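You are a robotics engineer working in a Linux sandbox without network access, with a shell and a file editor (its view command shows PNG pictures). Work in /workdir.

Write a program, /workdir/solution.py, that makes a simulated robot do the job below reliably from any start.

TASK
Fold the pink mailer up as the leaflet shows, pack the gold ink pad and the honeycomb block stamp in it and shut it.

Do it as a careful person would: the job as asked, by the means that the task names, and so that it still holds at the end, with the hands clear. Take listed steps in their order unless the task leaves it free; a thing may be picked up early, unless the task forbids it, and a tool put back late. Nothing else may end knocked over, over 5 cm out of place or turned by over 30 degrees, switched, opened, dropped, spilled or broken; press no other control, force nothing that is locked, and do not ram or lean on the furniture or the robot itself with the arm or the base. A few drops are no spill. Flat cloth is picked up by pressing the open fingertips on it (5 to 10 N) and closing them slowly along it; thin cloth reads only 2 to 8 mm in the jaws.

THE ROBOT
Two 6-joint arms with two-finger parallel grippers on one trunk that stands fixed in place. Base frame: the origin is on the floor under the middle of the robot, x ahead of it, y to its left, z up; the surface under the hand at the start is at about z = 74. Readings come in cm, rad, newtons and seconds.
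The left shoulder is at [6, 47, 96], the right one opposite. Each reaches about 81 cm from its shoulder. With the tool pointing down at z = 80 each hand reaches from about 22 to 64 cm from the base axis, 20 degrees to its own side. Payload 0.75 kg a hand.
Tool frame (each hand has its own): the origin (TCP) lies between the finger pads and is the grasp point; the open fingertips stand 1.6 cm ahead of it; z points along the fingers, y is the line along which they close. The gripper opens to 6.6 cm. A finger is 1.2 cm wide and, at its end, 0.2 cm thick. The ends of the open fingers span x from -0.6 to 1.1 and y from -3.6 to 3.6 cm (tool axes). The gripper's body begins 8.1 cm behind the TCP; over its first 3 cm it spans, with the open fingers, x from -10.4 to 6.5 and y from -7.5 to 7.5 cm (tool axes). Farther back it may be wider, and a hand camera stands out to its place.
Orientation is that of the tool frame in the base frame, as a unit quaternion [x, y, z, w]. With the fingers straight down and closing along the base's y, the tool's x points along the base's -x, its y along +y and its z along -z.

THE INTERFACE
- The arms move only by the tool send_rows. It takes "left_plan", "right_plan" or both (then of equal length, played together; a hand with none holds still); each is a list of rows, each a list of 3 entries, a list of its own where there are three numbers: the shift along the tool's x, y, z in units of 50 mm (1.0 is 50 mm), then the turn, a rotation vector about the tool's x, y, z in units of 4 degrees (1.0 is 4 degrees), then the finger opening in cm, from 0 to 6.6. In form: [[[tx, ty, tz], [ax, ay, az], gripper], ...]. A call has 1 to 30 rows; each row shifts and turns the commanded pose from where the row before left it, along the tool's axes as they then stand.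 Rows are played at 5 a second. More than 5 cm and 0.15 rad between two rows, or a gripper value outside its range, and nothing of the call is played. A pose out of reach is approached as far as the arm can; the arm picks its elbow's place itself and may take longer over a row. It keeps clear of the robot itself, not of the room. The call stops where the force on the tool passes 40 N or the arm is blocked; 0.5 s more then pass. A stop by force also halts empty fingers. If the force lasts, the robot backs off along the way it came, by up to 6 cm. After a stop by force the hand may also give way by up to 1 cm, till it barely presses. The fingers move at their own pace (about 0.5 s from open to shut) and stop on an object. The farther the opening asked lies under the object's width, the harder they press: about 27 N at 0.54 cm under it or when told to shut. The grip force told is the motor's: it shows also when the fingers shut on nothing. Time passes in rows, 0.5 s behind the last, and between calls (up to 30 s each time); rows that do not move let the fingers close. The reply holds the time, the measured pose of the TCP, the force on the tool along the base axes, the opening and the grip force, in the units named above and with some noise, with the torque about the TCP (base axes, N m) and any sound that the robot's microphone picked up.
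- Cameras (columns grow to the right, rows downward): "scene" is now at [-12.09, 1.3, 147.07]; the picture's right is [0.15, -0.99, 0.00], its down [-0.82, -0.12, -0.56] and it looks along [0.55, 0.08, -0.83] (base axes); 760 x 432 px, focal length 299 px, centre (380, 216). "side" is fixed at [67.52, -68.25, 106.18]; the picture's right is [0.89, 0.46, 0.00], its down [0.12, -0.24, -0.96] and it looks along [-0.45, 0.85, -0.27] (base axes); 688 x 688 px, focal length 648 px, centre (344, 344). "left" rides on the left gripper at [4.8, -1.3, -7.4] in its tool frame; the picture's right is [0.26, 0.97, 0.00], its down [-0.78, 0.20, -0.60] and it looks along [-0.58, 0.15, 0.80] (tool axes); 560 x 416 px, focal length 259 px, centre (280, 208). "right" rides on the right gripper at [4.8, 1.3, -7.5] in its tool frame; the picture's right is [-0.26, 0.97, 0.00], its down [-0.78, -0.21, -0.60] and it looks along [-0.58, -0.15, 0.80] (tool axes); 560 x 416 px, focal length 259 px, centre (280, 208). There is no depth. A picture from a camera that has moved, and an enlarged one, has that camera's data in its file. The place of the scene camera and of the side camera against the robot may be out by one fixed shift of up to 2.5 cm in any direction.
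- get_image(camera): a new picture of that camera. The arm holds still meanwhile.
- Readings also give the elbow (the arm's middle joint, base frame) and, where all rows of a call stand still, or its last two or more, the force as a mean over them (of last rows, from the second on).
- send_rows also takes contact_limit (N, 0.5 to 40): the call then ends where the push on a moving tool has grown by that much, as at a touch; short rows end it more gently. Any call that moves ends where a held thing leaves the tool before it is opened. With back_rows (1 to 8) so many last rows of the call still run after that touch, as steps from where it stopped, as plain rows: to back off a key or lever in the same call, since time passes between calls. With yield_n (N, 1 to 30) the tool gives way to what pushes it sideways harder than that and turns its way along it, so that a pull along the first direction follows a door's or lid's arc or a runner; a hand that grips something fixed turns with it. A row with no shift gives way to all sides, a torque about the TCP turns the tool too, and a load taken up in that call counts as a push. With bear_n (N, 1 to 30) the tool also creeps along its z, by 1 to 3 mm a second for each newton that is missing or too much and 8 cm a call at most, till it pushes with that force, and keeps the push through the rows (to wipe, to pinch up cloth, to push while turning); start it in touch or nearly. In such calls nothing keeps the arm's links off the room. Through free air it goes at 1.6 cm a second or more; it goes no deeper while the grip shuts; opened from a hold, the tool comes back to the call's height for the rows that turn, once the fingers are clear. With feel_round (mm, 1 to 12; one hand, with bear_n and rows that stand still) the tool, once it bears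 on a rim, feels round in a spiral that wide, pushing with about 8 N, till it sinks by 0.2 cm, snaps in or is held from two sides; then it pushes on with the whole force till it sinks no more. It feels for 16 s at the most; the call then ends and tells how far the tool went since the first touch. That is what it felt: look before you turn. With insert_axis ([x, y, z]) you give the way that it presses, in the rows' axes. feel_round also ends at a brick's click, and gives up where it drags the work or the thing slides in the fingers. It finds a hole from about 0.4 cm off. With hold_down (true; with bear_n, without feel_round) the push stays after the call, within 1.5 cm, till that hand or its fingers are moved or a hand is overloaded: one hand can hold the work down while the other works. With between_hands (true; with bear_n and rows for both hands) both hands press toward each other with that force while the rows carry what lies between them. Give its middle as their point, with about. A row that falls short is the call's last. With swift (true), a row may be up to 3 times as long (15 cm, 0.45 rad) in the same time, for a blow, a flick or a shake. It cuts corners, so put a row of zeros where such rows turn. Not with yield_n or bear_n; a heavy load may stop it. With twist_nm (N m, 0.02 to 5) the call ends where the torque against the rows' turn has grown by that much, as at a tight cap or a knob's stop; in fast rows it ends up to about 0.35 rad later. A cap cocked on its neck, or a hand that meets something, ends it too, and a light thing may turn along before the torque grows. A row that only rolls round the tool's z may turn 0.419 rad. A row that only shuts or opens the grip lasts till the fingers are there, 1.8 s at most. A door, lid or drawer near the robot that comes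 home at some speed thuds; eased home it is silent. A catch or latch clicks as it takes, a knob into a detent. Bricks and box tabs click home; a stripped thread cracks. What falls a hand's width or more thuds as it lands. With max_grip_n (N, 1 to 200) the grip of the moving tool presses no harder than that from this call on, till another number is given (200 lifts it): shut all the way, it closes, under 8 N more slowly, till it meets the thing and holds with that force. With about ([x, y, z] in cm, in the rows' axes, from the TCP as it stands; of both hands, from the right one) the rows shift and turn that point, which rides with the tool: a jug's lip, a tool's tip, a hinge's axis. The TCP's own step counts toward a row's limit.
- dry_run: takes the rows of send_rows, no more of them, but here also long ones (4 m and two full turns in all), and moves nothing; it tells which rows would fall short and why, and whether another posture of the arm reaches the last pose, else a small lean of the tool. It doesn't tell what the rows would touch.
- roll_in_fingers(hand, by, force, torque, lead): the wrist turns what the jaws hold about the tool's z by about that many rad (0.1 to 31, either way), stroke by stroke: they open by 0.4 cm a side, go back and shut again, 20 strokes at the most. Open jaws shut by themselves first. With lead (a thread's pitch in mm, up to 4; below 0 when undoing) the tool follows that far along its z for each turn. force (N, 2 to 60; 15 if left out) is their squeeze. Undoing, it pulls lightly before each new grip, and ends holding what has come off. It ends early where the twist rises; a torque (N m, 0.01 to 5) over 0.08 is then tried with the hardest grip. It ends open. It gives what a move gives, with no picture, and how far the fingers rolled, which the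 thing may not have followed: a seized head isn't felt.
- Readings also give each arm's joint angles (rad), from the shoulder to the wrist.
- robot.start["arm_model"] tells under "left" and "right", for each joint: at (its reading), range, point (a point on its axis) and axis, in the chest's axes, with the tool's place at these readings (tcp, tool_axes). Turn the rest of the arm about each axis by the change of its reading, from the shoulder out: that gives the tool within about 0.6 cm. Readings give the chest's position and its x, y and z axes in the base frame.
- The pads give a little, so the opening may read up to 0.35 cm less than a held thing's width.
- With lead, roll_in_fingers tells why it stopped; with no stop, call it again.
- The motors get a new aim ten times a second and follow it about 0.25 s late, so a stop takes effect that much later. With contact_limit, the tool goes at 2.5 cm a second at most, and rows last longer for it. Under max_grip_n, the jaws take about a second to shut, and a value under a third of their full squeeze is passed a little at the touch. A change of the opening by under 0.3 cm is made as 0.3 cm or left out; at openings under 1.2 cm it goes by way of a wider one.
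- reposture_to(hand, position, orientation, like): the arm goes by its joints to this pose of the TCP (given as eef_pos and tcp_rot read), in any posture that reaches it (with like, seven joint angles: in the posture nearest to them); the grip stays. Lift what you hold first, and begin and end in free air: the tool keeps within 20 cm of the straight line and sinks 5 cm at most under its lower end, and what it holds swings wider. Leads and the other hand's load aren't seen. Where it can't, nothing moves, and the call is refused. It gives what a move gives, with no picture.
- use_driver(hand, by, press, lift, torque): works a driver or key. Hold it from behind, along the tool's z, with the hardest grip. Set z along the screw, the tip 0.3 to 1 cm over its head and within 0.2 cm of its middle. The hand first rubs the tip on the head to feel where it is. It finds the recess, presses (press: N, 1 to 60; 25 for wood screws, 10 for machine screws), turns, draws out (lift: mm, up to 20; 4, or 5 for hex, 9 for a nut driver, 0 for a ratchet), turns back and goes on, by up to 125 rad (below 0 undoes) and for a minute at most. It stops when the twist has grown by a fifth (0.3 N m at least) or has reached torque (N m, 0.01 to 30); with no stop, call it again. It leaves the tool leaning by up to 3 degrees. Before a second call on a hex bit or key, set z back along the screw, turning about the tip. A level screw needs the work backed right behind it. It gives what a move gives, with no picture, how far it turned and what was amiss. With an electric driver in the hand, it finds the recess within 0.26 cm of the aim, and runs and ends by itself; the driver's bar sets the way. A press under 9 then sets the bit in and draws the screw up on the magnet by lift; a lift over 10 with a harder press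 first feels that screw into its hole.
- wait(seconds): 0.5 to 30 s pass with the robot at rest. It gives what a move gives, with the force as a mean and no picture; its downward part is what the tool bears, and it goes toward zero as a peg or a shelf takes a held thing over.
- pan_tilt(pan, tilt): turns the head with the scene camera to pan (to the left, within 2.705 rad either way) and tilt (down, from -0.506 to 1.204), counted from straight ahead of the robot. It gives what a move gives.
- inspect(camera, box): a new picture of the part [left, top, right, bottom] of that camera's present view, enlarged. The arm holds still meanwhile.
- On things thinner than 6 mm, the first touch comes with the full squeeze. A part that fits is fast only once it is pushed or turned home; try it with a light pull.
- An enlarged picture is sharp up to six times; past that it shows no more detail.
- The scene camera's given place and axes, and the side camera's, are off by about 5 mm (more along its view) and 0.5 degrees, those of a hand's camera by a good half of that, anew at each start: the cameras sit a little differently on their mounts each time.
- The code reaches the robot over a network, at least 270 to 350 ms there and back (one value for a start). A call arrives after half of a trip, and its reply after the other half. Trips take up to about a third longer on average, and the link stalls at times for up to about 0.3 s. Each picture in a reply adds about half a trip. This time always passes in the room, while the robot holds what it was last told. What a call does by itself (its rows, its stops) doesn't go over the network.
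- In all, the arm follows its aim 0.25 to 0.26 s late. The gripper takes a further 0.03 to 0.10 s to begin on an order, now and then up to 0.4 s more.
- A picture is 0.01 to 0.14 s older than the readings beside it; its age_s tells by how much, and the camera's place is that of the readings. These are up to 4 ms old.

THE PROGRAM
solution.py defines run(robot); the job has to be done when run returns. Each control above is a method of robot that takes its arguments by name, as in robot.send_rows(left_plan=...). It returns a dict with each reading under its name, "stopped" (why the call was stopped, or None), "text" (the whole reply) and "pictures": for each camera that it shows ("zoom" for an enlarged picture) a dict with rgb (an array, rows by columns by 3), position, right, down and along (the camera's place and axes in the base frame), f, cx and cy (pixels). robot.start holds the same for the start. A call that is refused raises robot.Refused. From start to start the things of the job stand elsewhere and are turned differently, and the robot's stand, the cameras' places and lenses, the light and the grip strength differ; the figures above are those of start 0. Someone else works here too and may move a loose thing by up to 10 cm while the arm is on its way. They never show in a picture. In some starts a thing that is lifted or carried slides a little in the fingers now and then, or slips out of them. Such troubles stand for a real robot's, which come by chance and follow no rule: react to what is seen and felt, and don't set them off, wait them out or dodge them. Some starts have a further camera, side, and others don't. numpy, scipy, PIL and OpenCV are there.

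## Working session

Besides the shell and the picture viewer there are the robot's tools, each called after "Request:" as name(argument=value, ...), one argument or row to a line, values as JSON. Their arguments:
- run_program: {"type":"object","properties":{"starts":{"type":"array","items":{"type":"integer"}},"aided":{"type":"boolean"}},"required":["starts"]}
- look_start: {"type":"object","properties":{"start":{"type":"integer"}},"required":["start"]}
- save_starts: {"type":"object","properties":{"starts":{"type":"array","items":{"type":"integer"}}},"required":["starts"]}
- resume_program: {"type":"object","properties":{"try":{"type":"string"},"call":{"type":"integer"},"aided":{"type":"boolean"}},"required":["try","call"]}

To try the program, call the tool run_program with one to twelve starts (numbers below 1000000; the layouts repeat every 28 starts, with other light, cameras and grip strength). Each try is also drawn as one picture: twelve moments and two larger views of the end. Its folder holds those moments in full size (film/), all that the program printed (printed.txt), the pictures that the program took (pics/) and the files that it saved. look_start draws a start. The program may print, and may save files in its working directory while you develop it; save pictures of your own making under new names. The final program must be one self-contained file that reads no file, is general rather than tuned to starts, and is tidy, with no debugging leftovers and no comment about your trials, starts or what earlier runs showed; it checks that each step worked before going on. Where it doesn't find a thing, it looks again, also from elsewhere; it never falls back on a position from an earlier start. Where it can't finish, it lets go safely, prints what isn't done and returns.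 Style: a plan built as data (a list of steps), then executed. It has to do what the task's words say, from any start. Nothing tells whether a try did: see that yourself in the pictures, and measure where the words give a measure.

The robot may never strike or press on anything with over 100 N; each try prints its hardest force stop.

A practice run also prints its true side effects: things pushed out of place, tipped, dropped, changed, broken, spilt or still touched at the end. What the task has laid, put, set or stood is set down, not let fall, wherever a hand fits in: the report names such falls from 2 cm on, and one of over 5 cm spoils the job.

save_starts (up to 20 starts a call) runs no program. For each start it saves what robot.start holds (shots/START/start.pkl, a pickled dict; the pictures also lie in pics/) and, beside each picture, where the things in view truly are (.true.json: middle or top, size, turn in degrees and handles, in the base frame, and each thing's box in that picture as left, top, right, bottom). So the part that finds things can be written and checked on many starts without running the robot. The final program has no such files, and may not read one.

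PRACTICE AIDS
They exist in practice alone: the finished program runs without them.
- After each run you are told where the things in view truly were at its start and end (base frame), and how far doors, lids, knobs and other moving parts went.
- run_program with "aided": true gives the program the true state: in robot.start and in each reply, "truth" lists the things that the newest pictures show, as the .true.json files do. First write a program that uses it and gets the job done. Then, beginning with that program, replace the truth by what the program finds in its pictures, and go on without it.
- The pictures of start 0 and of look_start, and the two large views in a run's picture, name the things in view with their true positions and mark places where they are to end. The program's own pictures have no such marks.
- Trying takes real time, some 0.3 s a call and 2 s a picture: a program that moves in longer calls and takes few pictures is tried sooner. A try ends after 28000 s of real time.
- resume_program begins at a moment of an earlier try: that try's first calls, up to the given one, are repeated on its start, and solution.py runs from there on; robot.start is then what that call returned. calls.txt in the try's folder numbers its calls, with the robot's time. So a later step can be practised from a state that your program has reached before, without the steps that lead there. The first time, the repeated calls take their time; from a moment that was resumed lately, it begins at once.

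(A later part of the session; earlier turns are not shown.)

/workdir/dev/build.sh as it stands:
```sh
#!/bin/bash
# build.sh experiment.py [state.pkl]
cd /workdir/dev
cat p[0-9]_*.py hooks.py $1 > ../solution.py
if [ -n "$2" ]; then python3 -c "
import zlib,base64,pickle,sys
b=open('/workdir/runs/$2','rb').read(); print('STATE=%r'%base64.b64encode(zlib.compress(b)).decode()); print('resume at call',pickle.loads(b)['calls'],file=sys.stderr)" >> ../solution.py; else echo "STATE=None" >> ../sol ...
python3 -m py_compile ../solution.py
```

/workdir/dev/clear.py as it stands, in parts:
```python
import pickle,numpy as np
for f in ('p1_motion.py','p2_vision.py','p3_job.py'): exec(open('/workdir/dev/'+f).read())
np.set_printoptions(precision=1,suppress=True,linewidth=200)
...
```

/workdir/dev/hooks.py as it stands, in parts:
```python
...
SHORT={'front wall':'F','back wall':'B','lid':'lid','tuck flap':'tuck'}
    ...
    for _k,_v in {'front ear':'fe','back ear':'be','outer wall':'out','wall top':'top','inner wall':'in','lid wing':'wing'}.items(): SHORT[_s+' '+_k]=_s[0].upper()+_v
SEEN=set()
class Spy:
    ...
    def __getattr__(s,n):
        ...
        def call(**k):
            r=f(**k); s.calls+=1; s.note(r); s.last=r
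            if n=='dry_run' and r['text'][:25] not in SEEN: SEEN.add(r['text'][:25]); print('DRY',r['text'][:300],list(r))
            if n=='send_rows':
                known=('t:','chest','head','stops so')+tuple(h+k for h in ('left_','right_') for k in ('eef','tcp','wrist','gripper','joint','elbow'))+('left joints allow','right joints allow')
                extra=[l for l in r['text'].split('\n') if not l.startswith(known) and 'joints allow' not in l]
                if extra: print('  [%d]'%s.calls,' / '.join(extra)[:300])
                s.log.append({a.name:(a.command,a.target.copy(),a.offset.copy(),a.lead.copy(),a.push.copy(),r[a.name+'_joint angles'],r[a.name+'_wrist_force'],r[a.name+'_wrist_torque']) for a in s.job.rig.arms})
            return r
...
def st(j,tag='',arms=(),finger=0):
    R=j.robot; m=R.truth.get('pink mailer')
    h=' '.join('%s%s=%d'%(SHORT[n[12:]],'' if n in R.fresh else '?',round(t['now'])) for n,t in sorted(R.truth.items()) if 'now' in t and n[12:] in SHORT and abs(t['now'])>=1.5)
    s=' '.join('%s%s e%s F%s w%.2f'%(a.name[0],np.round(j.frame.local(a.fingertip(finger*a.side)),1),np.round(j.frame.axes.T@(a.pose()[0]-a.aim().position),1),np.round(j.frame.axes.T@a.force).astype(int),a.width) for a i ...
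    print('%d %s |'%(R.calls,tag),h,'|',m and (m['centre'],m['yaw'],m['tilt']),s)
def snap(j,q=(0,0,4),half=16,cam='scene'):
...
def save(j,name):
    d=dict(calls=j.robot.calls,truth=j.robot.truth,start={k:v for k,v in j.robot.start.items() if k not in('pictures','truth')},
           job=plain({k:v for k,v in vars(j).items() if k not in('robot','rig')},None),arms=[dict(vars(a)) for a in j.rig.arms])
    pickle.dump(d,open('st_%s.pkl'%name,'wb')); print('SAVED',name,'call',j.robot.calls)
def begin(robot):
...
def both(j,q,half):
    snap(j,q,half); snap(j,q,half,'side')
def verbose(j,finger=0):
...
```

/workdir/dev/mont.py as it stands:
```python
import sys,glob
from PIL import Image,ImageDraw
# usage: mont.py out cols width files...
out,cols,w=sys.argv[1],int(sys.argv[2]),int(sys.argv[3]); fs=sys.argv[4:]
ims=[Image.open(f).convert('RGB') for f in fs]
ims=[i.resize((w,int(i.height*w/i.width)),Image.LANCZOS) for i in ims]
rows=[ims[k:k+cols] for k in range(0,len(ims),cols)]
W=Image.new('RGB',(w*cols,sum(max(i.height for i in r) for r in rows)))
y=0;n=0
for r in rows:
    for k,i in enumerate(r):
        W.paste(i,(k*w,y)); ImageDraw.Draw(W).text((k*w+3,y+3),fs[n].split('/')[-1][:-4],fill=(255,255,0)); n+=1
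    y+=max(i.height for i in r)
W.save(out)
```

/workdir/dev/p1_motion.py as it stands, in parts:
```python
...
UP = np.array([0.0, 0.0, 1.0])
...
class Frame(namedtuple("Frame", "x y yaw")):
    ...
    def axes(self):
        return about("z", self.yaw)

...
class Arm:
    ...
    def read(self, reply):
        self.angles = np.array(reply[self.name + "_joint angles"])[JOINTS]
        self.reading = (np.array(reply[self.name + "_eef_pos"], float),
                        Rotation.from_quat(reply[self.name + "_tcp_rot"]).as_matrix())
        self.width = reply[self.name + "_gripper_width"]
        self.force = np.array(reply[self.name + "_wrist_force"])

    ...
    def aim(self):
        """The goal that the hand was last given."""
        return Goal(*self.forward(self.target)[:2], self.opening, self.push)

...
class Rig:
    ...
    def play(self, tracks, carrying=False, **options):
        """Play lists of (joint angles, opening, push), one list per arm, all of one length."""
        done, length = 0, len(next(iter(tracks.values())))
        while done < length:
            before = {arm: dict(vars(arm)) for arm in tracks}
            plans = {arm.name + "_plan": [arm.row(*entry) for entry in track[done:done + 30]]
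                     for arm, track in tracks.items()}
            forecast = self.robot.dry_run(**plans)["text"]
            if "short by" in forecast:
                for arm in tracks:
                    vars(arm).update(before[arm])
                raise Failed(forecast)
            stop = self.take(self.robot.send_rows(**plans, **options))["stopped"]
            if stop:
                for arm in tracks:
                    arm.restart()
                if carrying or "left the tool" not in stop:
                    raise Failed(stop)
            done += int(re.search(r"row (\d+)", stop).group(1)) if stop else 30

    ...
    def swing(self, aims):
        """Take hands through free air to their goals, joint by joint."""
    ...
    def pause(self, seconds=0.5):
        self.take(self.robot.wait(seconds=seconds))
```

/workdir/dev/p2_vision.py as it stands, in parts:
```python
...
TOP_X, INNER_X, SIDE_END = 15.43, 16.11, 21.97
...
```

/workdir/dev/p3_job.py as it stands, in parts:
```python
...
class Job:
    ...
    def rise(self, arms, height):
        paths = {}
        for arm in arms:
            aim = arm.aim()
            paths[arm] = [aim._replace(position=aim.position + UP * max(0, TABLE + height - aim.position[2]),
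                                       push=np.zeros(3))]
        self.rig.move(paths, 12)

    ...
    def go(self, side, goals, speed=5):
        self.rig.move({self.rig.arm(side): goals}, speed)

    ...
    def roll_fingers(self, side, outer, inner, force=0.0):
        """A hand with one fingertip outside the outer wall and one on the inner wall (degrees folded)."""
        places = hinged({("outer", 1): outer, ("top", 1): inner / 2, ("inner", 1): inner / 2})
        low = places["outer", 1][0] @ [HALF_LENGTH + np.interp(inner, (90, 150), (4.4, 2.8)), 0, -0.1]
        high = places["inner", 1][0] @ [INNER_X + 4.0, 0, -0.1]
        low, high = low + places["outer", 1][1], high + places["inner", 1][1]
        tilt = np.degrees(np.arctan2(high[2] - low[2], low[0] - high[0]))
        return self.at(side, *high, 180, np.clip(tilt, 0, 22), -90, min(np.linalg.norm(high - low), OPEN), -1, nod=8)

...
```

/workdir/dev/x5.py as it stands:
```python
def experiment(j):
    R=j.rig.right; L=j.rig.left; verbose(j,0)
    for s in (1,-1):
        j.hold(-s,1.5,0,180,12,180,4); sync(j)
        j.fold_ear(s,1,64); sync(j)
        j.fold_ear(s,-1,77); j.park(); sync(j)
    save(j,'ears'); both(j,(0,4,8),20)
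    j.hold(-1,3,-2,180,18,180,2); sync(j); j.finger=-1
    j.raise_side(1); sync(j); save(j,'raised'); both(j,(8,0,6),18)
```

Request:
resume_program(
  try="022_start3",
  call=161,
  aided=true,
)

```text
start 3: the program ran to its end; ended at 432 s after 78 calls; force stops 0; side effects: parcel is still touched; picture: runs/023_start3/film.png
truly, at the start (base frame, cm): pink mailer middle [29.5, 0.7, 74.1], turned -120.0 degrees; gold ink pad middle [39.5, 32.0, 74.9], turned 152.0 degrees; pink mailer inside top [29.8, 0.5, 74.3], turned -120.0 degrees; honeycomb block stamp middle [36.8, -35.5, 74.9], turned -96.0 degrees; pink mailer right lid wing middle [39.8, -17.2, 74.1], turned to 0.0 degrees (shut 90.0, open 0.0); pink mailer right back ear middle [31.4, -13.8, 74.1], turned to 0.0 degrees (shut 90.0, open 0.0); pink mailer lid middle [44.9, -8.1, 74.1], turned to -0.0 degrees (shut 90.0, open 0.0); pink mailer left front ear middle [27.6, 15.2, 74.1], turned to -0.0 degrees (shut 90.0, open 0.0); pink mailer left outer wall middle [35.6, 11.5, 74.1], turned to -0.0 degrees (shut 90.0, open 0.0); pink mailer left wall top middle [37.3, 14.4, 74.1], turned to 0.0 degrees (shut 90.0, open 0.0); pink mailer back wall middle [37.3, -3.7, 74.1], turned to -0.0 degrees (shut 90.0, open 0.0); pink mailer left inner wall middle [39.0, 17.3, 74.1], turned to 0.0 degrees (shut 90.0, open 0.0); pink mailer tuck flap middle [52.2, -12.3, 74.1], turned to -0.0 degrees (shut 90.0, open 0.0); pink mailer right outer wall middle [23.3, -10.1, 74.1], turned to -0.0 degrees (shut 90.0, open 0.0); pink mailer right wall top middle [21.7, -13.0, 74.1], turned to 0.0 degrees (shut 90.0, open 0.0); pink mailer right inner wall middle [20.0, -15.9, 74.1],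 turned to 0.0 degrees (shut 90.0, open 0.0)
truly, at the end (base frame, cm): pink mailer middle [40.4, -0.1, 74.1], turned -93.0 degrees; gold ink pad middle [39.5, 32.0, 74.9], turned 152.0 degrees; pink mailer inside top [40.8, -0.1, 74.3], turned -93.0 degrees; honeycomb block stamp middle [36.8, -35.5, 74.9], turned -96.0 degrees; pink mailer front wall middle [33.4, 0.3, 77.0], turned to 68.5 degrees (shut 90.0, open 0.0); pink mailer left front ear middle [36.3, 9.7, 77.8], turned to 76.9 degrees (shut 90.0, open 0.0); pink mailer left outer wall middle [41.1, 12.3, 74.2], turned to 0.0 degrees (shut 90.0, open 0.0); pink mailer left back ear middle [46.2, 9.4, 77.9], turned to 73.2 degrees (shut 90.0, open 0.0); pink mailer right inner wall middle [39.6, -16.6, 80.6], turned to 2.4 degrees (shut 90.0, open 0.0); pink mailer back wall middle [47.9, -0.5, 76.8], turned to 58.7 degrees (shut 90.0, open 0.0); pink mailer left wall top middle [41.3, 15.7, 74.2], turned to -0.0 degrees (shut 90.0, open 0.0); pink mailer right front ear middle [35.3, -9.4, 77.8], turned to 76.5 degrees (shut 90.0, open 0.0); pink mailer right wall top middle [39.7, -14.6, 77.9], turned to 17.6 degrees (shut 90.0, open 0.0); pink mailer left inner wall middle [41.4, 19.0, 74.2], turned to -0.0 degrees (shut 90.0, open 0.0); pink mailer right back ear middle [45.2, -10.1, 77.9], turned to 73.0 degrees (shut 90.0, open 0.0); pink mailer right outer wall middle [39.8, -11.9, 75.9], turned to 34.6 degrees (shut 90.0, open 0.0)
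truly, parts that move: pink mailer right lid wing turns from 90 (shut) to 0 (open) degrees: 0 at the start, -7.1 to 0 on the way, -5.4 at the end; pink mailer right back ear turns from 90 (shut) to 0 (open) degrees: 0 at the start, -2.5 to 141.3 on the way, 73 at the end; pink mailer lid turns from 90 (shut) to 0 (open) degrees: -0 at the start, -10.3 to 0.2 on the way, -0.2 at the end; pink mailer left front ear turns from 90 (shut) to 0 (open) degrees: -0 at the start, -30 to 148.2 on the way, 76.9 at the end; pink mailer left outer wall turns from 90 (shut) to 0 (open) degrees: -0 at the start, -0 to 0.6 on the way, 0 at the end; pink mailer left wall top turns from 90 (shut) to 0 (open) degrees: 0 at the start, -0.1 to 0 on the way, -0 at the end; pink mailer back wall turns from 90 (shut) to 0 (open) degrees: -0 at the start, -0 to 132.7 on the way, 58.7 at the end; pink mailer left inner wall turns from 90 (shut) to 0 (open) degrees: 0 at the start, 0 to 0 on the way, -0 at the end
, 0.6, 74.1], -94.0, 0) l[-12.4   9.5   1.9] e[0.2 0.3 0. ] F[-3 -7  3] w0.00
199 fold_ear | B=58 F=69 Lbe=142 Lfe=-13 Rbe=73 Rfe=76 Rwing?=-5 | ([40.5, 0.6, 74.1], -94.0, 0) l[-5.5  4.6  4. ] e[0.1 0.2 0.2] F[-6 -6  2] w0.00
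201 fold_ear | B=58 F=69 Lbe=73 Lfe=-13 Rbe=73 Rfe=76 Rwing?=-5 | ([40.5, 0.6, 74.1], -94.0, 0) l[-12.3   4.8   3.8] e[ 0.2 -0.3 -0.1] F[-2 -6  3] w0.00
203 rise | B=58 F=69 Lbe=73 Lfe=-13 Rbe=73 Rfe=76 Rwing?=-5 | ([40.5, 0.6, 74.1], -94.0, 0) l[-12.4   4.6  10.2] e[ 0.1 -0.5 -0.7] F[ 0  2 -4] w0.00
207 fold_ear | B=59 F=69 Lbe=73 Lfe=-4 Rbe=73 Rfe=76 Rwing?=-5 | ([40.6, 0.4, 74.1], -93.0, 0) l[-13.7  -8.    2.5] e[-1.1  0.7 -0.1] F[-20 -11  15] w0.00
209 fold_ear | B=59 F=69 Lbe=73 Lfe=148 Rbe=73 Rfe=76 Rwing?=-5 | ([40.7, 0.3, 74.1], -93.0, 0) l[-5.2 -4.3  3.1] e[ 0.4 -0.6 -0.3] F[1 3 0] w0.00
211 fold_ear | B=59 F=68 Lbe=73 Lfe=77 Rbe=73 Rfe=76 Rwing?=-5 | ([40.7, 0.3, 74.1], -93.0, 0) l[-12.   -4.5   3.2] e[ 0.5 -0.2 -0.4] F[ 3  6 -6] w0.00
213 rise | B=59 F=68 Lbe=73 Lfe=77 Rbe=73 Rfe=76 Rwing?=-5 | ([40.7, 0.3, 74.1], -93.0, 0) l[-12.2  -4.5  10.5] e[ 0.3 -0.2 -0.4] F[ 0  0 -6] w0.00
215 rise | B=59 F=68 Lbe=73 Lfe=77 Rbe=73 Rfe=76 Rwing=-5 | ([40.4, 0.0, 74.1], -93.0, 0) l[-12.3  -4.5  12.5] e[ 0.2 -0.2 -0.4] F[ 0  1 -5] w0.00 r[ 1.6 -0.3 11.6] e[ 0.  -0.3 -0.9] F[-1  0 -4] w4.01
SAVED ears call 217
223 hold | B=59 F=68 Lbe=73 Lfe=77 Rbe=73 Rfe=76 Rwing?=-5 | ([40.4, 0.0, 74.1], -93.0, 0) l[-3.2 -2.7  0.5] e[-0.1 -0.7  0. ] F[-5 -5 26] w1.97
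227 raise_side | B=59 F=68 Lbe=73 Lfe=77 Rbe=73 Rfe=76 Rwing?=-5 | ([40.4, -0.1, 74.1], -93.0, 0) r[22.6 -0.2  0. ] e[-0.3 -0.2  0.3] F[ 4 -4  3] w4.99
229 raise_side | B=59 F=68 Lbe=73 Lfe=77 Rbe=73 Rfe=76 Rwing?=-5 | ([40.4, -0.1, 74.1], -93.0, 0) r[21.9  0.1  0. ] e[0.9 0.1 0.2] F[12 -7 10] w5.09
231 raise_side | B=59 F=68 Lbe=73 Lfe=77 Rbe=73 Rfe=76 Rwing?=-5 Rout=2 | ([40.4, -0.1, 74.1], -93.0, 0) r[22.   0.1  0.4] e[ 0.9  0.1 -0.6] F[ 5  0 -6] w5.09
233 raise_side | B=59 F=68 Lbe=73 Lfe=77 Rbe=73 Rfe=76 Rin=14 Rwing=-5 Rout=24 Rtop=35 | ([40.4, -0.1, 74.1], -93.0, 0) r[16.8  0.1  8.1] e[ 0.3  0.1 -0.3] F[ 1  0 -3] w5.02
235 raise_side | B=59 F=68 Lbe=73 Lfe=77 Rbe=81 Rfe=83 Rin=13 Rwing=-5 Rout=75 Rtop=40 | ([40.4, -0.1, 74.1], -93.0, 0) r[ 7.6  0.  10.6] e[-0.1  0.   0.2] F[ 7 -5  3] w4.99
237 raise_side | B=59 F=68 Lbe=73 Lfe=77 Rbe=73 Rfe=76 Rin=2 Rwing?=-5 Rout=35 Rtop=18 | ([40.4, -0.1, 74.1], -93.0, 0) r[20.  -0.2 14.9] e[ 0.  -0.2 -0.1] F[-5  6 -2] w4.99
SAVED raised call 237
```

```bash
cd /workdir; head -14 runs/023_start3/printed.txt | cut -c1-220; python3 dev/mont.py dev/m1.png 2 600 $(ls runs/023_start3/pics/*zoom.png | tail -2)
```

```text
DRY every row is in reach ['stopped', 'text', 'every row is in reach', 'truth', 'pictures']
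165 hold | B=63 F=78 Lfe=-13 Rfe=-3 Rwing?=-5 | ([40.6, 0.2, 74.1], -94.0, 0) l[-1.5 -1.   0.4] e[ 0. -1. -0.] F[-6 -5 25] w3.91
169 fold_ear | B=63 F=78 Lfe=-13 Rfe=-3 Rwing=-5 | ([40.6, 0.2, 74.1], -94.0, 0) r[12.4  9.3  2.2] e[-0.2  0.1  0.4] F[ 4 -5  3] w0.00
171 fold_ear | B=58 F=78 Lfe=-13 Rbe=141 Rfe=-3 Rwing=-5 | ([40.7, 0.2, 74.1], -94.0, 0) r[5.4 4.8 4.2] e[-0.2  0.3  0.4] F[ 6 -5  2] w0.00
173 fold_ear | B=58 F=78 Lfe=-13 Rbe=73 Rfe=-3 Rwing=-5 | ([40.7, 0.2, 74.1], -94.0, 0) r[12.2  5.1  4.1] e[-0.3 -0.   0.2] F[ 2 -5  4] w0.00
175 rise | B=58 F=78 Lfe=-13 Rbe=73 Rfe=-3 Rwing=-5 | ([40.7, 0.2, 74.1], -94.0, 0) r[12.3  4.9 10.3] e[-0.2 -0.2 -0.5] F[-1 -1 -5] w0.00
179 fold_ear | B=58 F=78 Lfe=-13 Rbe=73 Rfe=-3 Rwing?=-5 | ([40.7, 0.2, 74.1], -94.0, 0) r[12.3 -8.6  2.8] e[-0.3  0.1  0.2] F[ 3 -3  2] w0.00
181 fold_ear | B=58 F=69 Lfe=-13 Rbe=73 Rfe=146 Rwing?=-5 | ([40.7, 0.2, 74.1], -94.0, 0) r[ 5.3 -4.1  3.5] e[-0.3 -0.4  0.2] F[ 6 -4  3] w0.00
183 fold_ear | B=58 F=69 Lfe=-13 Rbe=73 Rfe=77 Rwing?=-5 | ([40.7, 0.2, 74.1], -94.0, 0) r[12.5 -4.5  3.5] e[-0.  -0.3 -0.1] F[-4  5 -4] w0.00
185 rise | B=58 F=69 Lfe=-13 Rbe=73 Rfe=76 Rwing?=-5 | ([40.7, 0.2, 74.1], -94.0, 0) r[12.6 -4.6 10.6] e[ 0.1 -0.3 -0.2] F[ 1  0 -4] w0.00
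187 rise | B=58 F=69 Lfe=-13 Rbe=73 Rfe=76 Rwing?=-5 | ([40.5, 0.6, 74.1], -94.0, 0) l[-1.3 -0.5 11.5] e[ 0.2 -0.5 -1. ] F[ 1  1 -4] w3.98 r[12.4 -4.5 12.9] e[-0.1 -0.2  0. ] F[ 0  0 -6] w0.00
193 hold | B=58 F=69 Lfe=-13 Rbe=73 Rfe=76 Rwing=-5 | ([40.5, 0.6, 74.1], -94.0, 0) r[ 1.7 -0.6  0.3] e[ 0.2 -0.6 -0.1] F[ 0  1 25] w3.94
197 fold_ear | B=58 F=69 Lbe=3 Lfe?=-13 Rbe=73 Rfe=76 Rwing?=-5 | ([40.5, 0.6, 74.1], -94.0, 0) l[-12.4   9.5   1.9] e[0.2 0.3 0. ] F[-3 -7  3] w0.00
199 fold_ear | B=58 F=69 Lbe=142 Lfe=-13 Rbe=73 Rfe=76 Rwing?=-5 | ([40.5, 0.6, 74.1], -94.0, 0) l[-5.5  4.6  4. ] e[0.1 0.2 0.2] F[-6 -6  2] w0.00
```

View /workdir/dev/m1.png

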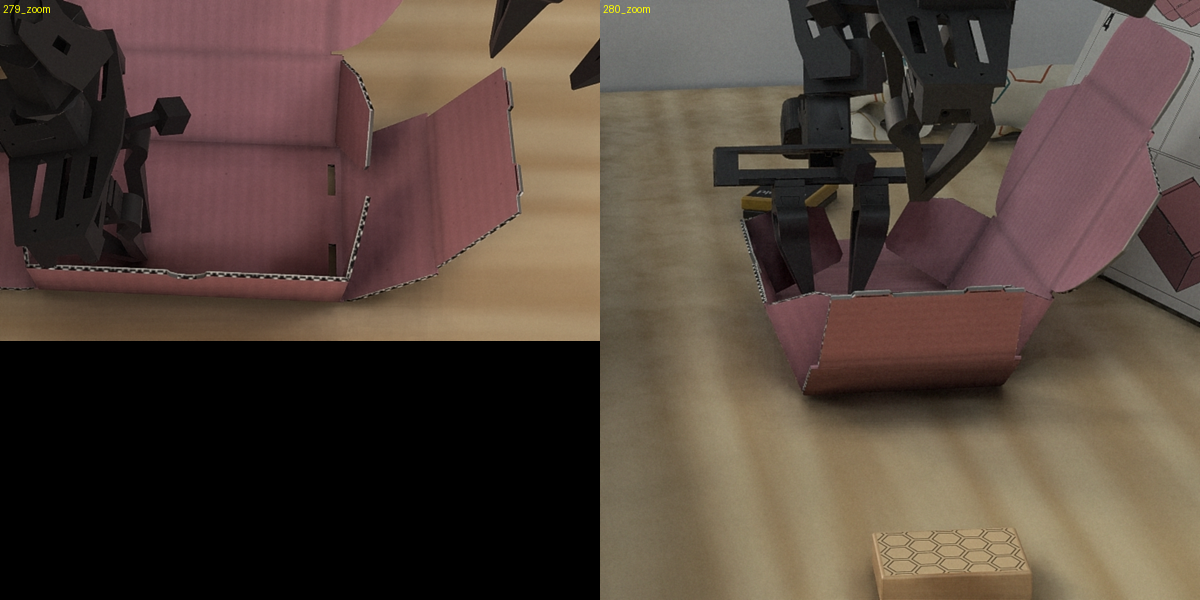

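```bash
cd /workdir/dev
python3 - <<'E'
s=open('hooks.py').read()
s=s.replace("            if n=='dry_run' and r['text'][:25] not in SEEN: SEEN.add(r['text'][:25]); print('DRY',r['text'][:300],list(r))\n","")
s=s.replace("'%s%s=%d'%(SHORT[n[12:]],'' if n in R.fresh else '?',round(t['now'])) for n,t in sorted(R.truth.items()) if 'now' in t and n[12:] in SHORT and abs(t['now'])>=1.5)","'%s%s=%d'%(SHORT[n[12:]],'' if n in R.fresh else '?',round(t['now'])) for n,t in sorted(R.truth.items()) if 'now' in t and n[12:] in SHORT and (abs(t['now']-SHOWN.get(n,0))>=1.5 or tag=='all') and not SHOWN.update({n:t['now']}))")
s=s.replace("SEEN=set()","SHOWN={}")
s=s.replace("m and (m['centre'],m['yaw'],m['tilt']),s)","m and '%s %s %s %d t%d'%(*m['centre'],m['yaw'],m['tilt']),s)")
s=s.replace("print('SAVED',name,'call',j.robot.calls)","print('SAVED',name,'call',j.robot.calls); st(j,'all')")
open('hooks.py','w').write(s)
s=open('p1_motion.py').read()
s=s.replace('''            forecast = self.robot.dry_run(**plans)["text"]
            if "short by" in forecast:''','''            forecast = self.robot.dry_run(**plans)["text"]
            if "short" in forecast or "every row is in reach" not in forecast:''')
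open('p1_motion.py','w').write(s)
E
cat > x6.py <<'E'
def experiment(j):
    R=j.rig.right; L=j.rig.left; verbose(j,-1); st(j,'all')
    g=j.roll_fingers(1,35,20); X=j.frame.axes[:,0]
    j.rig.swing({R:g._replace(position=g.position+4.5*X+5*UP)})
    j.go(1,[g._replace(position=g.position+3*X),g],6)
    j.go(1,[j.roll_fingers(1,*a) for a in ((45,25),(60,35),(75,45))],4)
    for a in ((88,60),(92,75),(92,90),(92,110),(92,130),(92,150),(92,170),(92,180)):
        j.go(1,[j.roll_fingers(1,*a)],3)
        if a[1] in (90,130,180): both(j,(8,0,4),12)
    j.go(1,[R.aim()._replace(opening=0)],3); j.rig.pause(1); st(j,'p',[R],-1); both(j,(8,0,4),12)
    j.go(1,[R.aim()._replace(opening=3)],3); j.rise([R],12); st(j,'all');  both(j,(8,0,4),12)
E
./build.sh x6.py 023_start3/st_raised.pkl
```

```text
resume at call 237
```

Request:
resume_program(
  try="023_start3",
  call=237,
  aided=true,
)

```text
start 3: the program ran to its end; ended at 438 s after 2 calls; force stops 0; side effects: parcel is still touched; picture: runs/024_start3/film.png
truly, at the start (base frame, cm): pink mailer middle [29.5, 0.7, 74.1], turned -120.0 degrees; gold ink pad middle [39.5, 32.0, 74.9], turned 152.0 degrees; pink mailer inside top [29.8, 0.5, 74.3], turned -120.0 degrees; honeycomb block stamp middle [36.8, -35.5, 74.9], turned -96.0 degrees; pink mailer right lid wing middle [39.8, -17.2, 74.1], turned to 0.0 degrees (shut 90.0, open 0.0); pink mailer right back ear middle [31.4, -13.8, 74.1], turned to 0.0 degrees (shut 90.0, open 0.0); pink mailer lid middle [44.9, -8.1, 74.1], turned to -0.0 degrees (shut 90.0, open 0.0); pink mailer left front ear middle [27.6, 15.2, 74.1], turned to -0.0 degrees (shut 90.0, open 0.0); pink mailer left outer wall middle [35.6, 11.5, 74.1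], turned to -0.0 degrees (shut 90.0, open 0.0); pink mailer left wall top middle [37.3, 14.4, 74.1], turned to 0.0 degrees (shut 90.0, open 0.0); pink mailer back wall middle [37.3, -3.7, 74.1], turned to -0.0 degrees (shut 90.0, open 0.0); pink mailer left inner wall middle [39.0, 17.3, 74.1], turned to 0.0 degrees (shut 90.0, open 0.0); pink mailer tuck flap middle [52.2, -12.3, 74.1], turned to -0.0 degrees (shut 90.0, open 0.0); pink mailer right outer wall middle [23.3, -10.1, 74.1], turned to -0.0 degrees (shut 90.0, open 0.0); pink mailer right wall top middle [21.7, -13.0, 74.1], turned to 0.0 degrees (shut 90.0, open 0.0); pink mailer right inner wall middle [20.0, -15.9, 74.1], turned to 0.0 degrees (shut 90.0, open 0.0)
truly, at the end (base frame, cm): pink mailer middle [40.4, -0.1, 74.1], turned -93.0 degrees; gold ink pad middle [39.5, 32.0, 74.9], turned 152.0 degrees; pink mailer inside top [40.8, -0.1, 74.3], turned -93.0 degrees; honeycomb block stamp middle [36.8, -35.5, 74.9], turned -96.0 degrees; pink mailer front wall middle [33.4, 0.3, 77.0], turned to 68.5 degrees (shut 90.0, open 0.0); pink mailer left front ear middle [36.3, 9.7, 77.8], turned to 76.9 degrees (shut 90.0, open 0.0); pink mailer left outer wall middle [41.1, 12.3, 74.2], turned to 0.0 degrees (shut 90.0, open 0.0); pink mailer left back ear middle [46.2, 9.4, 77.9], turned to 73.2 degrees (shut 90.0, open 0.0); pink mailer right inner wall middle [39.6, -16.6, 80.6], turned to 2.4 degrees (shut 90.0, open 0.0); pink mailer back wall middle [47.9, -0.5, 76.8], turned to 58.7 degrees (shut 90.0, open 0.0); pink mailer left wall top middle [41.3, 15.7, 74.2], turned to -0.0 degrees (shut 90.0, open 0.0); pink mailer right front ear middle [35.3, -9.4, 77.8], turned to 76.5 degrees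 (shut 90.0, open 0.0); pink mailer right wall top middle [39.7, -14.6, 77.9], turned to 17.6 degrees (shut 90.0, open 0.0); pink mailer left inner wall middle [41.4, 19.0, 74.2], turned to -0.0 degrees (shut 90.0, open 0.0); pink mailer right back ear middle [45.2, -10.1, 77.9], turned to 73.0 degrees (shut 90.0, open 0.0); pink mailer right outer wall middle [39.8, -11.9, 75.9], turned to 34.6 degrees (shut 90.0, open 0.0)
truly, parts that move: pink mailer right lid wing turns from 90 (shut) to 0 (open) degrees: 0 at the start, -5.4 to 0 on the way, -5.4 at the end; pink mailer right back ear turns from 90 (shut) to 0 (open) degrees: 0 at the start, 0 to 141.3 on the way, 73 at the end; pink mailer lid turns from 90 (shut) to 0 (open) degrees: -0 at the start, -0.2 to -0 on the way, -0.2 at the end; pink mailer left front ear turns from 90 (shut) to 0 (open) degrees: -0 at the start, -13.4 to 148.2 on the way, 76.9 at the end; pink mailer left outer wall turns from 90 (shut) to 0 (open) degrees: -0 at the start, -0 to 0.1 on the way, 0 at the end; pink mailer left wall top turns from 90 (shut) to 0 (open) degrees: 0 at the start, -0.1 to 0 on the way, -0 at the end; pink mailer back wall turns from 90 (shut) to 0 (open) degrees: -0 at the start, -0 to 63 on the way, 58.7 at the end; pink mailer left inner wall turns from 90 (shut) to 0 (open) degrees: 0 at the start, 0 to 0 on the way, -0 at the end
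237 all | B=59 F=68 Lbe=73 Lfe=77 Lin=0 Lwing?=0 Lout=0 Ltop=0 lid?=0 Rbe=73 Rfe=76 Rin=2 Rwing?=-5 Rout=35 Rtop=18 tuck?=0 | 40.4 -0.1 74.1 -93 t0 
239 experiment |  | 40.4 -0.1 74.1 -93 t0 r[21.7 -0.2 12.3] e[-0.1 -0.2  0. ] F[-4  6 -2] w6.41
FAILED the right hand cannot reach [ 39. -24.  82.] [('experiment', 843), ('go', 636), ('move', 836), ('move', 225)]
```

```bash
cd /workdir/dev; sed -i 's/np.clip(tilt, 0, 22), -90/np.clip(tilt, 0, np.interp(outer, (35, 80), (6, 22))), -90/' p3_job.py; ./build.sh x6.py 023_start3/st_raised.pkl
```

```text
resume at call 237
```

Request:
resume_program(
  try="023_start3",
  call=237,
  aided=true,
)

```text
start 3: the program ran to its end; ended at 479 s after 39 calls; force stops 0; side effects: parcel is still touched; picture: runs/025_start3/film.png
truly, at the start (base frame, cm): pink mailer middle [29.5, 0.7, 74.1], turned -120.0 degrees; gold ink pad middle [39.5, 32.0, 74.9], turned 152.0 degrees; pink mailer inside top [29.8, 0.5, 74.3], turned -120.0 degrees; honeycomb block stamp middle [36.8, -35.5, 74.9], turned -96.0 degrees; pink mailer right lid wing middle [39.8, -17.2, 74.1], turned to 0.0 degrees (shut 90.0, open 0.0); pink mailer right back ear middle [31.4, -13.8, 74.1], turned to 0.0 degrees (shut 90.0, open 0.0); pink mailer lid middle [44.9, -8.1, 74.1], turned to -0.0 degrees (shut 90.0, open 0.0); pink mailer left front ear middle [27.6, 15.2, 74.1], turned to -0.0 degrees (shut 90.0, open 0.0); pink mailer left outer wall middle [35.6, 11.5, 74.1], turned to -0.0 degrees (shut 90.0, open 0.0); pink mailer left wall top middle [37.3, 14.4, 74.1], turned to 0.0 degrees (shut 90.0, open 0.0); pink mailer back wall middle [37.3, -3.7, 74.1], turned to -0.0 degrees (shut 90.0, open 0.0); pink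 mailer left inner wall middle [39.0, 17.3, 74.1], turned to 0.0 degrees (shut 90.0, open 0.0); pink mailer tuck flap middle [52.2, -12.3, 74.1], turned to -0.0 degrees (shut 90.0, open 0.0); pink mailer right outer wall middle [23.3, -10.1, 74.1], turned to -0.0 degrees (shut 90.0, open 0.0); pink mailer right wall top middle [21.7, -13.0, 74.1], turned to 0.0 degrees (shut 90.0, open 0.0); pink mailer right inner wall middle [20.0, -15.9, 74.1], turned to 0.0 degrees (shut 90.0, open 0.0)
truly, at the end (base frame, cm): pink mailer middle [40.5, -0.1, 74.1], turned -93.0 degrees; gold ink pad middle [39.5, 32.0, 74.9], turned 152.0 degrees; pink mailer inside top [40.9, -0.1, 74.3], turned -93.0 degrees; honeycomb block stamp middle [36.8, -35.5, 74.9], turned -96.0 degrees; pink mailer right inner wall middle [40.1, -10.8, 82.1], turned to 60.1 degrees (shut 90.0, open 0.0); pink mailer front wall middle [33.4, 0.2, 76.9], turned to 65.8 degrees (shut 90.0, open 0.0); pink mailer left front ear middle [36.2, 9.7, 77.9], turned to 76.8 degrees (shut 90.0, open 0.0); pink mailer right wall top middle [40.0, -12.8, 79.6], turned to 17.8 degrees (shut 90.0, open 0.0); pink mailer right front ear middle [35.3, -9.5, 77.9], turned to 76.5 degrees (shut 90.0, open 0.0); pink mailer right outer wall middle [40.0, -11.1, 76.7], turned to 57.1 degrees (shut 90.0, open 0.0); pink mailer left outer wall middle [41.1, 12.3, 74.2], turned to 0.1 degrees (shut 90.0, open 0.0); pink mailer right back ear middle [44.9, -10.1, 77.8], turned to 73.0 degrees (shut 90.0, open 0.0); pink mailer left back ear middle [45.8, 9.4, 77.8], turned to 73.2 degrees (shut 90.0, open 0.0); pink mailer back wall middle [47.7, -0.4, 76.9], turned to 65.5 degrees (shut 90.0, open 0.0); pink mailer right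 lid wing middle [51.1, -11.1, 84.9], turned to -5.4 degrees (shut 90.0, open 0.0); pink mailer left wall top middle [41.3, 15.7, 74.2], turned to -0.0 degrees (shut 90.0, open 0.0)
truly, parts that move: pink mailer right lid wing turns from 90 (shut) to 0 (open) degrees: 0 at the start, -5.4 to 0 on the way, -5.4 at the end; pink mailer right back ear turns from 90 (shut) to 0 (open) degrees: 0 at the start, 0 to 110.1 on the way, 73 at the end; pink mailer lid turns from 90 (shut) to 0 (open) degrees: -0 at the start, -0 to -0 on the way, -0 at the end; pink mailer left front ear turns from 90 (shut) to 0 (open) degrees: -0 at the start, -0 to 76.9 on the way, 76.8 at the end; pink mailer left outer wall turns from 90 (shut) to 0 (open) degrees: -0 at the start, -0 to 0.1 on the way, 0.1 at the end; pink mailer left wall top turns from 90 (shut) to 0 (open) degrees: 0 at the start, 0 to 0 on the way, -0 at the end; pink mailer back wall turns from 90 (shut) to 0 (open) degrees: -0 at the start, -0 to 67 on the way, 65.5 at the end; pink mailer left inner wall turns from 90 (shut) to 0 (open) degrees: 0 at the start, 0 to 0 on the way, -0 at the end
237 all | B=59 F=68 Lbe=73 Lfe=77 Lin=0 Lwing?=0 Lout=0 Ltop=0 lid?=0 Rbe=73 Rfe=76 Rin=2 Rwing?=-5 Rout=35 Rtop=18 tuck?=0 | 40.4 -0.1 74.1 -93 t0 
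241 experiment | Rin=13 Rout=24 Rtop=40 | 40.4 -0.1 74.1 -93 t0 r[17.2 -0.2  7.4] e[-0.1 -0.2  0.2] F[ 8 -5  4] w6.36
243 experiment | Rbe=83 Rfe=84 Rin=7 Rout=78 Rtop=31 | 40.4 -0.1 74.1 -93 t0 r[ 8.8  0.1 10.5] e[-0.2  0.1  0.2] F[ 5 -3  2] w6.38
245 experiment | Rbe=98 Rfe=99 Rin=11 Rout=92 Rtop=37 | 40.4 -0.1 74.1 -93 t0 r[5.7 0.2 9.5] e[-0.2  0.1  0.3] F[ 5 -2  2] w6.07
247 experiment | Rbe=106 Rfe=109 Rin=15 Rout=96 Rtop=46 | 40.5 -0.1 74.1 -93 t0 r[4.6 0.2 8.3] e[-0.2  0.2  0.4] F[ 6 -4  4] w5.78
249 experiment | Rbe=108 Rfe=112 Rin=30 Rout=97 Rtop=43 | 40.5 -0.1 74.1 -93 t0 r[4.2 0.1 7.3] e[-0.3  0.1  0.4] F[ 6 -4  5] w5.50
253 experiment | Rfe=117 Rin=56 Rout=99 Rtop=31 | 40.5 -0.1 74.1 -93 t0 r[4.1 0.1 6.4] e[-0.7  0.1  1. ] F[ 5 -3  8] w4.82
255 experiment | B=60 F=67 Rfe=122 Rin=73 Rtop=19 | 40.5 -0.1 74.1 -93 t0 r[4.2 0.1 6. ] e[-1.   0.1  1.9] F[ 9 -6 18] w4.37
259 experiment | Rbe=110 Rfe=121 Rin=79 Rtop=15 | 40.5 -0.1 74.1 -93 t0 r[4.3 0.1 5.9] e[-1.5  0.1  2.8] F[ 12 -11  24] w4.03
261 experiment | F=65 Rfe=119 Rin=84 Rtop=11 | 40.5 -0.1 74.1 -93 t0 r[4.5 0.2 5.9] e[-2.1  0.2  3.4] F[ 4 -7 33] w3.84
263 experiment | Rfe=116 Rin=90 Rtop=7 | 40.5 -0.1 74.1 -93 t0 r[4.8 0.2 6. ] e[-2.3  0.1  3.6] F[-4 -1 25] w3.62
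  [267] left_mean force: [-2.69, 4.05, 25.02] / right_mean force: [-4.1, 0.87, 26.17]
267 experiment | B=64 Rbe=107 Rfe=110 Rin=98 Rtop=4 | 40.5 -0.1 74.1 -93 t0 r[5.5 0.3 5.9] e[-1.9  0.2  3.5] F[ 2 -4 28] w3.07
268 p |  | 40.5 -0.1 74.1 -93 t0 r[5.5 0.3 6. ] e[-1.9  0.3  3.6] F[ 1 -5 28] w2.98
  [272] left_mean force: [-2.41, 3.93, 25.08] / right_mean force: [-5.53, -1.7, 27.08]
272 experiment | B=67 F=67 Rbe=110 Rin=85 Rtop=22 | 40.5 -0.1 74.1 -93 t0 r[5.5 0.3 5.6] e[-1.8  0.3  3.3] F[ 1 -4 21] w3.17
274 rise | F=66 Rbe=76 Rfe=77 Rin=62 Rout=63 Rtop=18 | 40.5 -0.1 74.1 -93 t0 r[ 7.7 -0.1  9.9] e[ 0.1 -0.1 -0.5] F[-1  1 -4] w3.00
274 all | B=66 F=66 Lbe=73 Lfe=77 Lin?=0 Lwing?=0 Lout=0 Ltop=0 lid?=0 Rbe=76 Rfe=77 Rin=62 Rwing=-5 Rout=63 Rtop=18 tuck?=0 | 40.5 -0.1 74.1 -93 t0
```

```bash
cd /workdir; python3 dev/mont.py dev/m1.png 2 600 $(ls runs/025_start3/pics/*zoom.png | tail -8 | head -2) $(ls runs/025_start3/pics/*zoom.png | tail -2)
```

```text
(no output)
```

View /workdir/dev/m1.png

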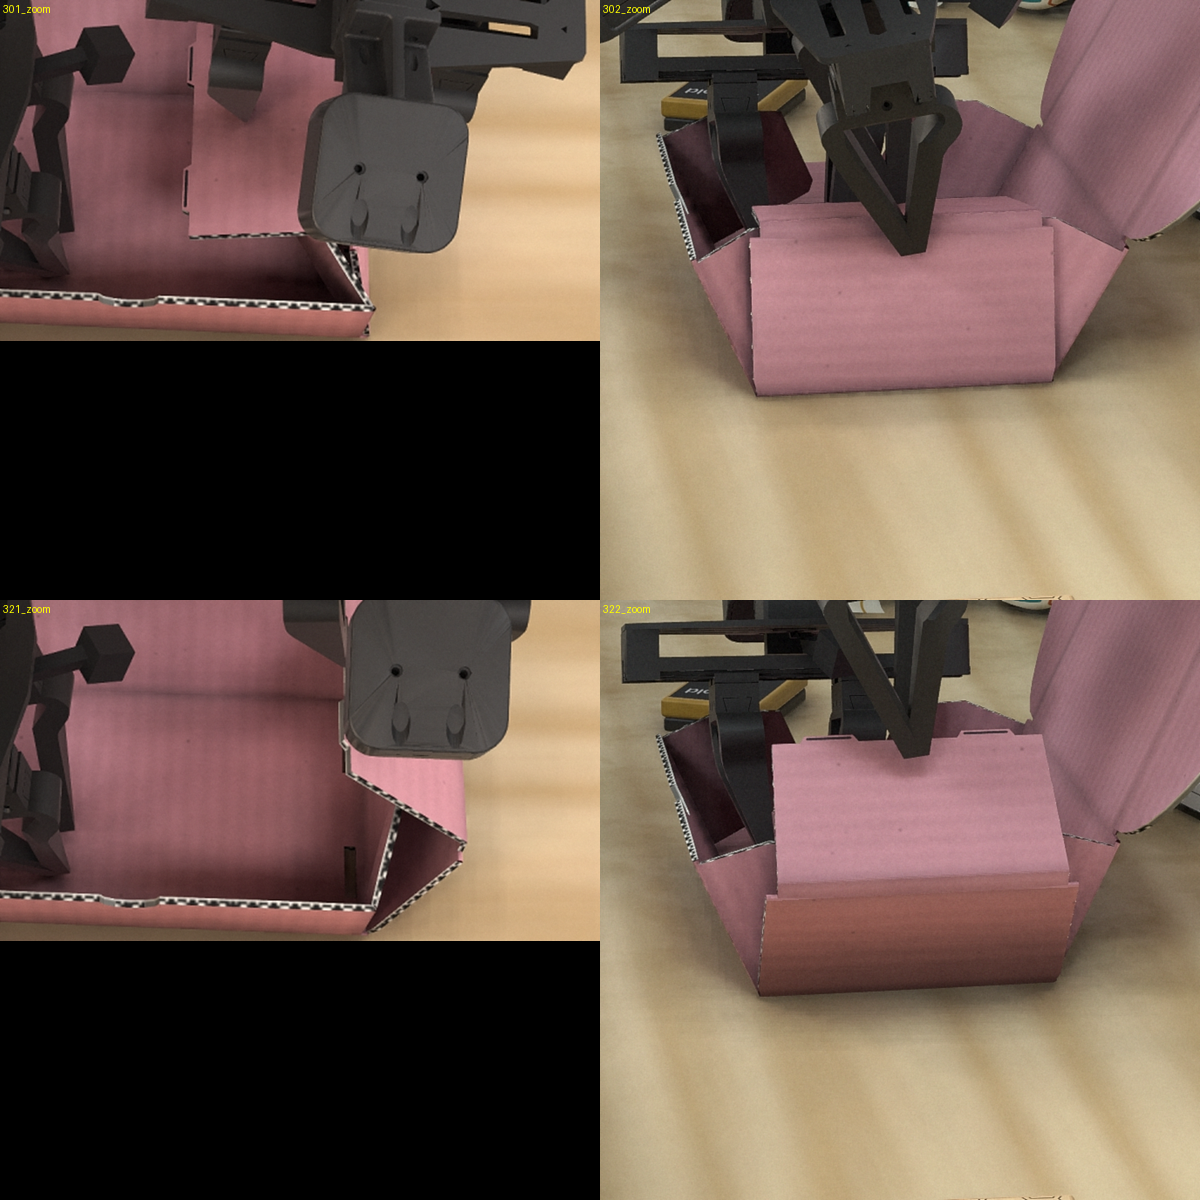

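```bash
cd /workdir/dev; python3 - <<'E'
s=open('p3_job.py').read()
s=s.replace("high = places[\"inner\", 1][0] @ [INNER_X + 4.0, 0, -0.1]","high = places[\"inner\", 1][0] @ [INNER_X + np.interp(inner, (40, 100), (4.2, 3.2)), 0, -0.1]")
open('p3_job.py','w').write(s)
E
cat > x6.py <<'E'
def experiment(j):
    R=j.rig.right; L=j.rig.left; verbose(j,-1); st(j,'all')
    g=j.roll_fingers(1,35,20); X=j.frame.axes[:,0]
    j.rig.swing({R:g._replace(position=g.position+4.5*X+5*UP)})
    j.go(1,[g._replace(position=g.position+3*X),g],6)
    j.go(1,[j.roll_fingers(1,*a) for a in ((45,25),(60,35),(72,45))],4)
    for a in ((78,60),(80,75),(82,90),(83,110),(84,130),(86,150),(88,170),(90,180)):
        g=j.roll_fingers(1,*a); j.go(1,[g._replace(push=-UP*np.interp(a[1],(60,110,180),(0,5,5)))],3)
        if a[1] in (130,180): both(j,(8,0,4),12)
    j.go(1,[R.aim()._replace(opening=0)],3); j.rig.pause(1); st(j,'p',[R],-1); both(j,(8,0,4),12)
    j.go(1,[R.aim()._replace(opening=3)],3); j.rise([R],12); st(j,'all');  both(j,(8,0,4),12)
E
./build.sh x6.py 023_start3/st_raised.pkl
```

```text
resume at call 237
```

Request:
resume_program(
  try="023_start3",
  call=237,
  aided=true,
)

```text
start 3: the program ran to its end; ended at 468 s after 37 calls; force stops 0; side effects: parcel is still touched; picture: runs/026_start3/film.png
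truly, at the start (base frame, cm): pink mailer middle [29.5, 0.7, 74.1], turned -120.0 degrees; gold ink pad middle [39.5, 32.0, 74.9], turned 152.0 degrees; pink mailer inside top [29.8, 0.5, 74.3], turned -120.0 degrees; honeycomb block stamp middle [36.8, -35.5, 74.9], turned -96.0 degrees; pink mailer right lid wing middle [39.8, -17.2, 74.1], turned to 0.0 degrees (shut 90.0, open 0.0); pink mailer right back ear middle [31.4, -13.8, 74.1], turned to 0.0 degrees (shut 90.0, open 0.0); pink mailer lid middle [44.9, -8.1, 74.1], turned to -0.0 degrees (shut 90.0, open 0.0); pink mailer left front ear middle [27.6, 15.2, 74.1], turned to -0.0 degrees (shut 90.0, open 0.0); pink mailer left outer wall middle [35.6, 11.5, 74.1], turned to -0.0 degrees (shut 90.0, open 0.0); pink mailer left wall top middle [37.3, 14.4, 74.1], turned to 0.0 degrees (shut 90.0, open 0.0); pink mailer back wall middle [37.3, -3.7, 74.1], turned to -0.0 degrees (shut 90.0, open 0.0); pink mailer left inner wall middle [39.0, 17.3, 74.1], turned to 0.0 degrees (shut 90.0, open 0.0); pink mailer tuck flap middle [52.2, -12.3, 74.1], turned to -0.0 degrees (shut 90.0, open 0.0); pink mailer right outer wall middle [23.3, -10.1, 74.1], turned to -0.0 degrees (shut 90.0, open 0.0); pink mailer right wall top middle [21.7, -13.0, 74.1], turned to 0.0 degrees (shut 90.0, open 0.0); pink mailer right inner wall middle [20.0, -15.9, 74.1], turned to 0.0 degrees (shut 90.0, open 0.0)
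truly, at the end (base frame, cm): pink mailer middle [40.4, -0.2, 74.1], turned -94.0 degrees; gold ink pad middle [39.5, 32.0, 74.9], turned 152.0 degrees; pink mailer inside top [40.8, -0.3, 74.3], turned -94.0 degrees; honeycomb block stamp middle [36.8, -35.5, 74.9], turned -96.0 degrees; pink mailer right inner wall middle [39.7, -11.4, 81.7], turned to 62.3 degrees (shut 90.0, open 0.0); pink mailer front wall middle [33.4, 0.2, 77.0], turned to 68.8 degrees (shut 90.0, open 0.0); pink mailer left front ear middle [36.4, 9.6, 77.8], turned to 76.8 degrees (shut 90.0, open 0.0); pink mailer right wall top middle [39.6, -13.4, 79.3], turned to 21.3 degrees (shut 90.0, open 0.0); pink mailer right front ear middle [35.2, -9.5, 77.8], turned to 76.6 degrees (shut 90.0, open 0.0); pink mailer left outer wall middle [41.2, 12.1, 74.2], turned to 0.0 degrees (shut 90.0, open 0.0); pink mailer right outer wall middle [39.7, -11.5, 76.6], turned to 51.6 degrees (shut 90.0, open 0.0); pink mailer right back ear middle [44.8, -10.3, 77.9], turned to 73.0 degrees (shut 90.0, open 0.0); pink mailer left back ear middle [46.0, 9.2, 77.9], turned to 73.2 degrees (shut 90.0, open 0.0); pink mailer back wall middle [47.7, -0.7, 76.9], turned to 62.3 degrees (shut 90.0, open 0.0); pink mailer right lid wing middle [51.4, -11.4, 84.6], turned to -5.4 degrees (shut 90.0, open 0.0); pink mailer left wall top middle [41.4, 15.5, 74.2], turned to -0.0 degrees (shut 90.0, open 0.0)
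truly, parts that move: pink mailer right lid wing turns from 90 (shut) to 0 (open) degrees: 0 at the start, -5.4 to 0 on the way, -5.4 at the end; pink mailer right back ear turns from 90 (shut) to 0 (open) degrees: 0 at the start, 0 to 91 on the way, 73 at the end; pink mailer lid turns from 90 (shut) to 0 (open) degrees: -0 at the start, -0 to -0 on the way, -0 at the end; pink mailer left front ear turns from 90 (shut) to 0 (open) degrees: -0 at the start, -0 to 76.9 on the way, 76.8 at the end; pink mailer left outer wall turns from 90 (shut) to 0 (open) degrees: -0 at the start, -0 to 0.1 on the way, 0 at the end; pink mailer left wall top turns from 90 (shut) to 0 (open) degrees: 0 at the start, 0 to 0 on the way, -0 at the end; pink mailer back wall turns from 90 (shut) to 0 (open) degrees: -0 at the start, -0 to 62.3 on the way, 62.3 at the end; pink mailer left inner wall turns from 90 (shut) to 0 (open) degrees: 0 at the start, 0 to 0 on the way, -0 at the end
237 all | B=59 F=68 Lbe=73 Lfe=77 Lin=0 Lwing?=0 Lout=0 Ltop=0 lid?=0 Rbe=73 Rfe=76 Rin=2 Rwing?=-5 Rout=35 Rtop=18 tuck?=0 | 40.4 -0.1 74.1 -93 t0 
241 experiment | Rin=12 Rout=24 Rtop=38 | 40.4 -0.1 74.1 -93 t0 r[17.4 -0.1  7.6] e[-0.1 -0.1  0.2] F[ 8 -5  4] w6.58
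243 experiment | Rbe=81 Rfe=83 Rin=7 Rout=75 Rtop=30 | 40.4 -0.1 74.1 -93 t0 r[ 9.4 -0.  10.6] e[-0.1 -0.   0.2] F[ 7 -4  1] w6.29
245 experiment | Rbe=86 Rfe=87 Rin=9 Rout=84 Rtop=34 | 40.4 -0.1 74.1 -93 t0 r[ 7.4  0.1 10.1] e[-0.2  0.1  0.5] F[ 5 -3  3] w5.98
247 experiment | Rbe=91 Rfe=89 Rin=13 Rout=87 Rtop=42 | 40.5 -0.1 74.1 -93 t0 r[6.7 0.1 8.9] e[-0.1  0.1  0.3] F[ 5 -5  4] w5.40
249 experiment | Rin=34 | 40.5 -0.1 74.1 -93 t0 r[6.3 0.1 7.7] e[-0.2  0.1  0.2] F[ 6 -3  6] w4.82
251 experiment | Rin=71 Rtop=30 | 40.5 -0.1 74.1 -93 t0 r[6.2 0.  6.4] e[-0.2  0.   0.2] F[ 4 -2  8] w4.30
253 experiment | Rin=84 Rout=89 Rtop=24 | 40.5 -0.1 74.1 -93 t0 r[6.  0.1 5.9] e[-0.5  0.1  0.9] F[ 6 -3 16] w3.72
257 experiment | B=61 Rin=101 Rtop=17 | 40.5 -0.1 74.1 -93 t0 r[6.4 0.2 5.4] e[-0.5  0.2  1.3] F[12 -9 23] w3.24
259 experiment | Rin=105 Rtop=15 | 40.5 -0.1 74.1 -93 t0 r[6.4 0.2 5.4] e[-0.9  0.2  2. ] F[ 12 -10  24] w3.00
261 experiment |  | 40.5 -0.1 74.1 -93 t0 r[6.4 0.2 5.4] e[-1.1  0.2  2.2] F[11 -7 24] w2.93
  [265] left_mean force: [-3.01, 4.45, 25.3] / right_mean force: [-7.9, -9.33, 23.59]
265 experiment |  | 40.5 -0.1 74.1 -93 t0 r[6.4 0.2 5.3] e[-1.1  0.1  2.1] F[ 9 -7 23] w2.93
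266 p | Rfe=91 | 40.5 -0.1 74.1 -93 t0 r[6.4 0.2 5.3] e[-1.1  0.2  2.1] F[ 8 -8 24] w2.93
  [270] left_mean force: [-2.82, 4.07, 25.85] / right_mean force: [-5.1, -4.61, 21.02]
270 experiment | Rin=104 | 40.5 -0.1 74.1 -93 t0 r[6.  0.3 5.2] e[-1.3  0.2  1.9] F[ 1 -1 20] w3.43
272 rise | Rbe=73 Rfe=77 Rin=62 Rout=52 Rtop=21 | 40.4 -0.2 74.1 -94 t0 r[ 7.3 -0.4 10. ] e[-0.2 -0.4 -0.5] F[-1  1 -4] w3.02
272 all | B=62 F=69 Lbe=73 Lfe=77 Lin?=0 Lwing?=0 Lout=0 Ltop=0 lid?=0 Rbe=73 Rfe=77 Rin=62 Rwing=-5 Rout=52 Rtop=21 tuck?=0 | 40.4 -0.2 74.1 -94 t0
```

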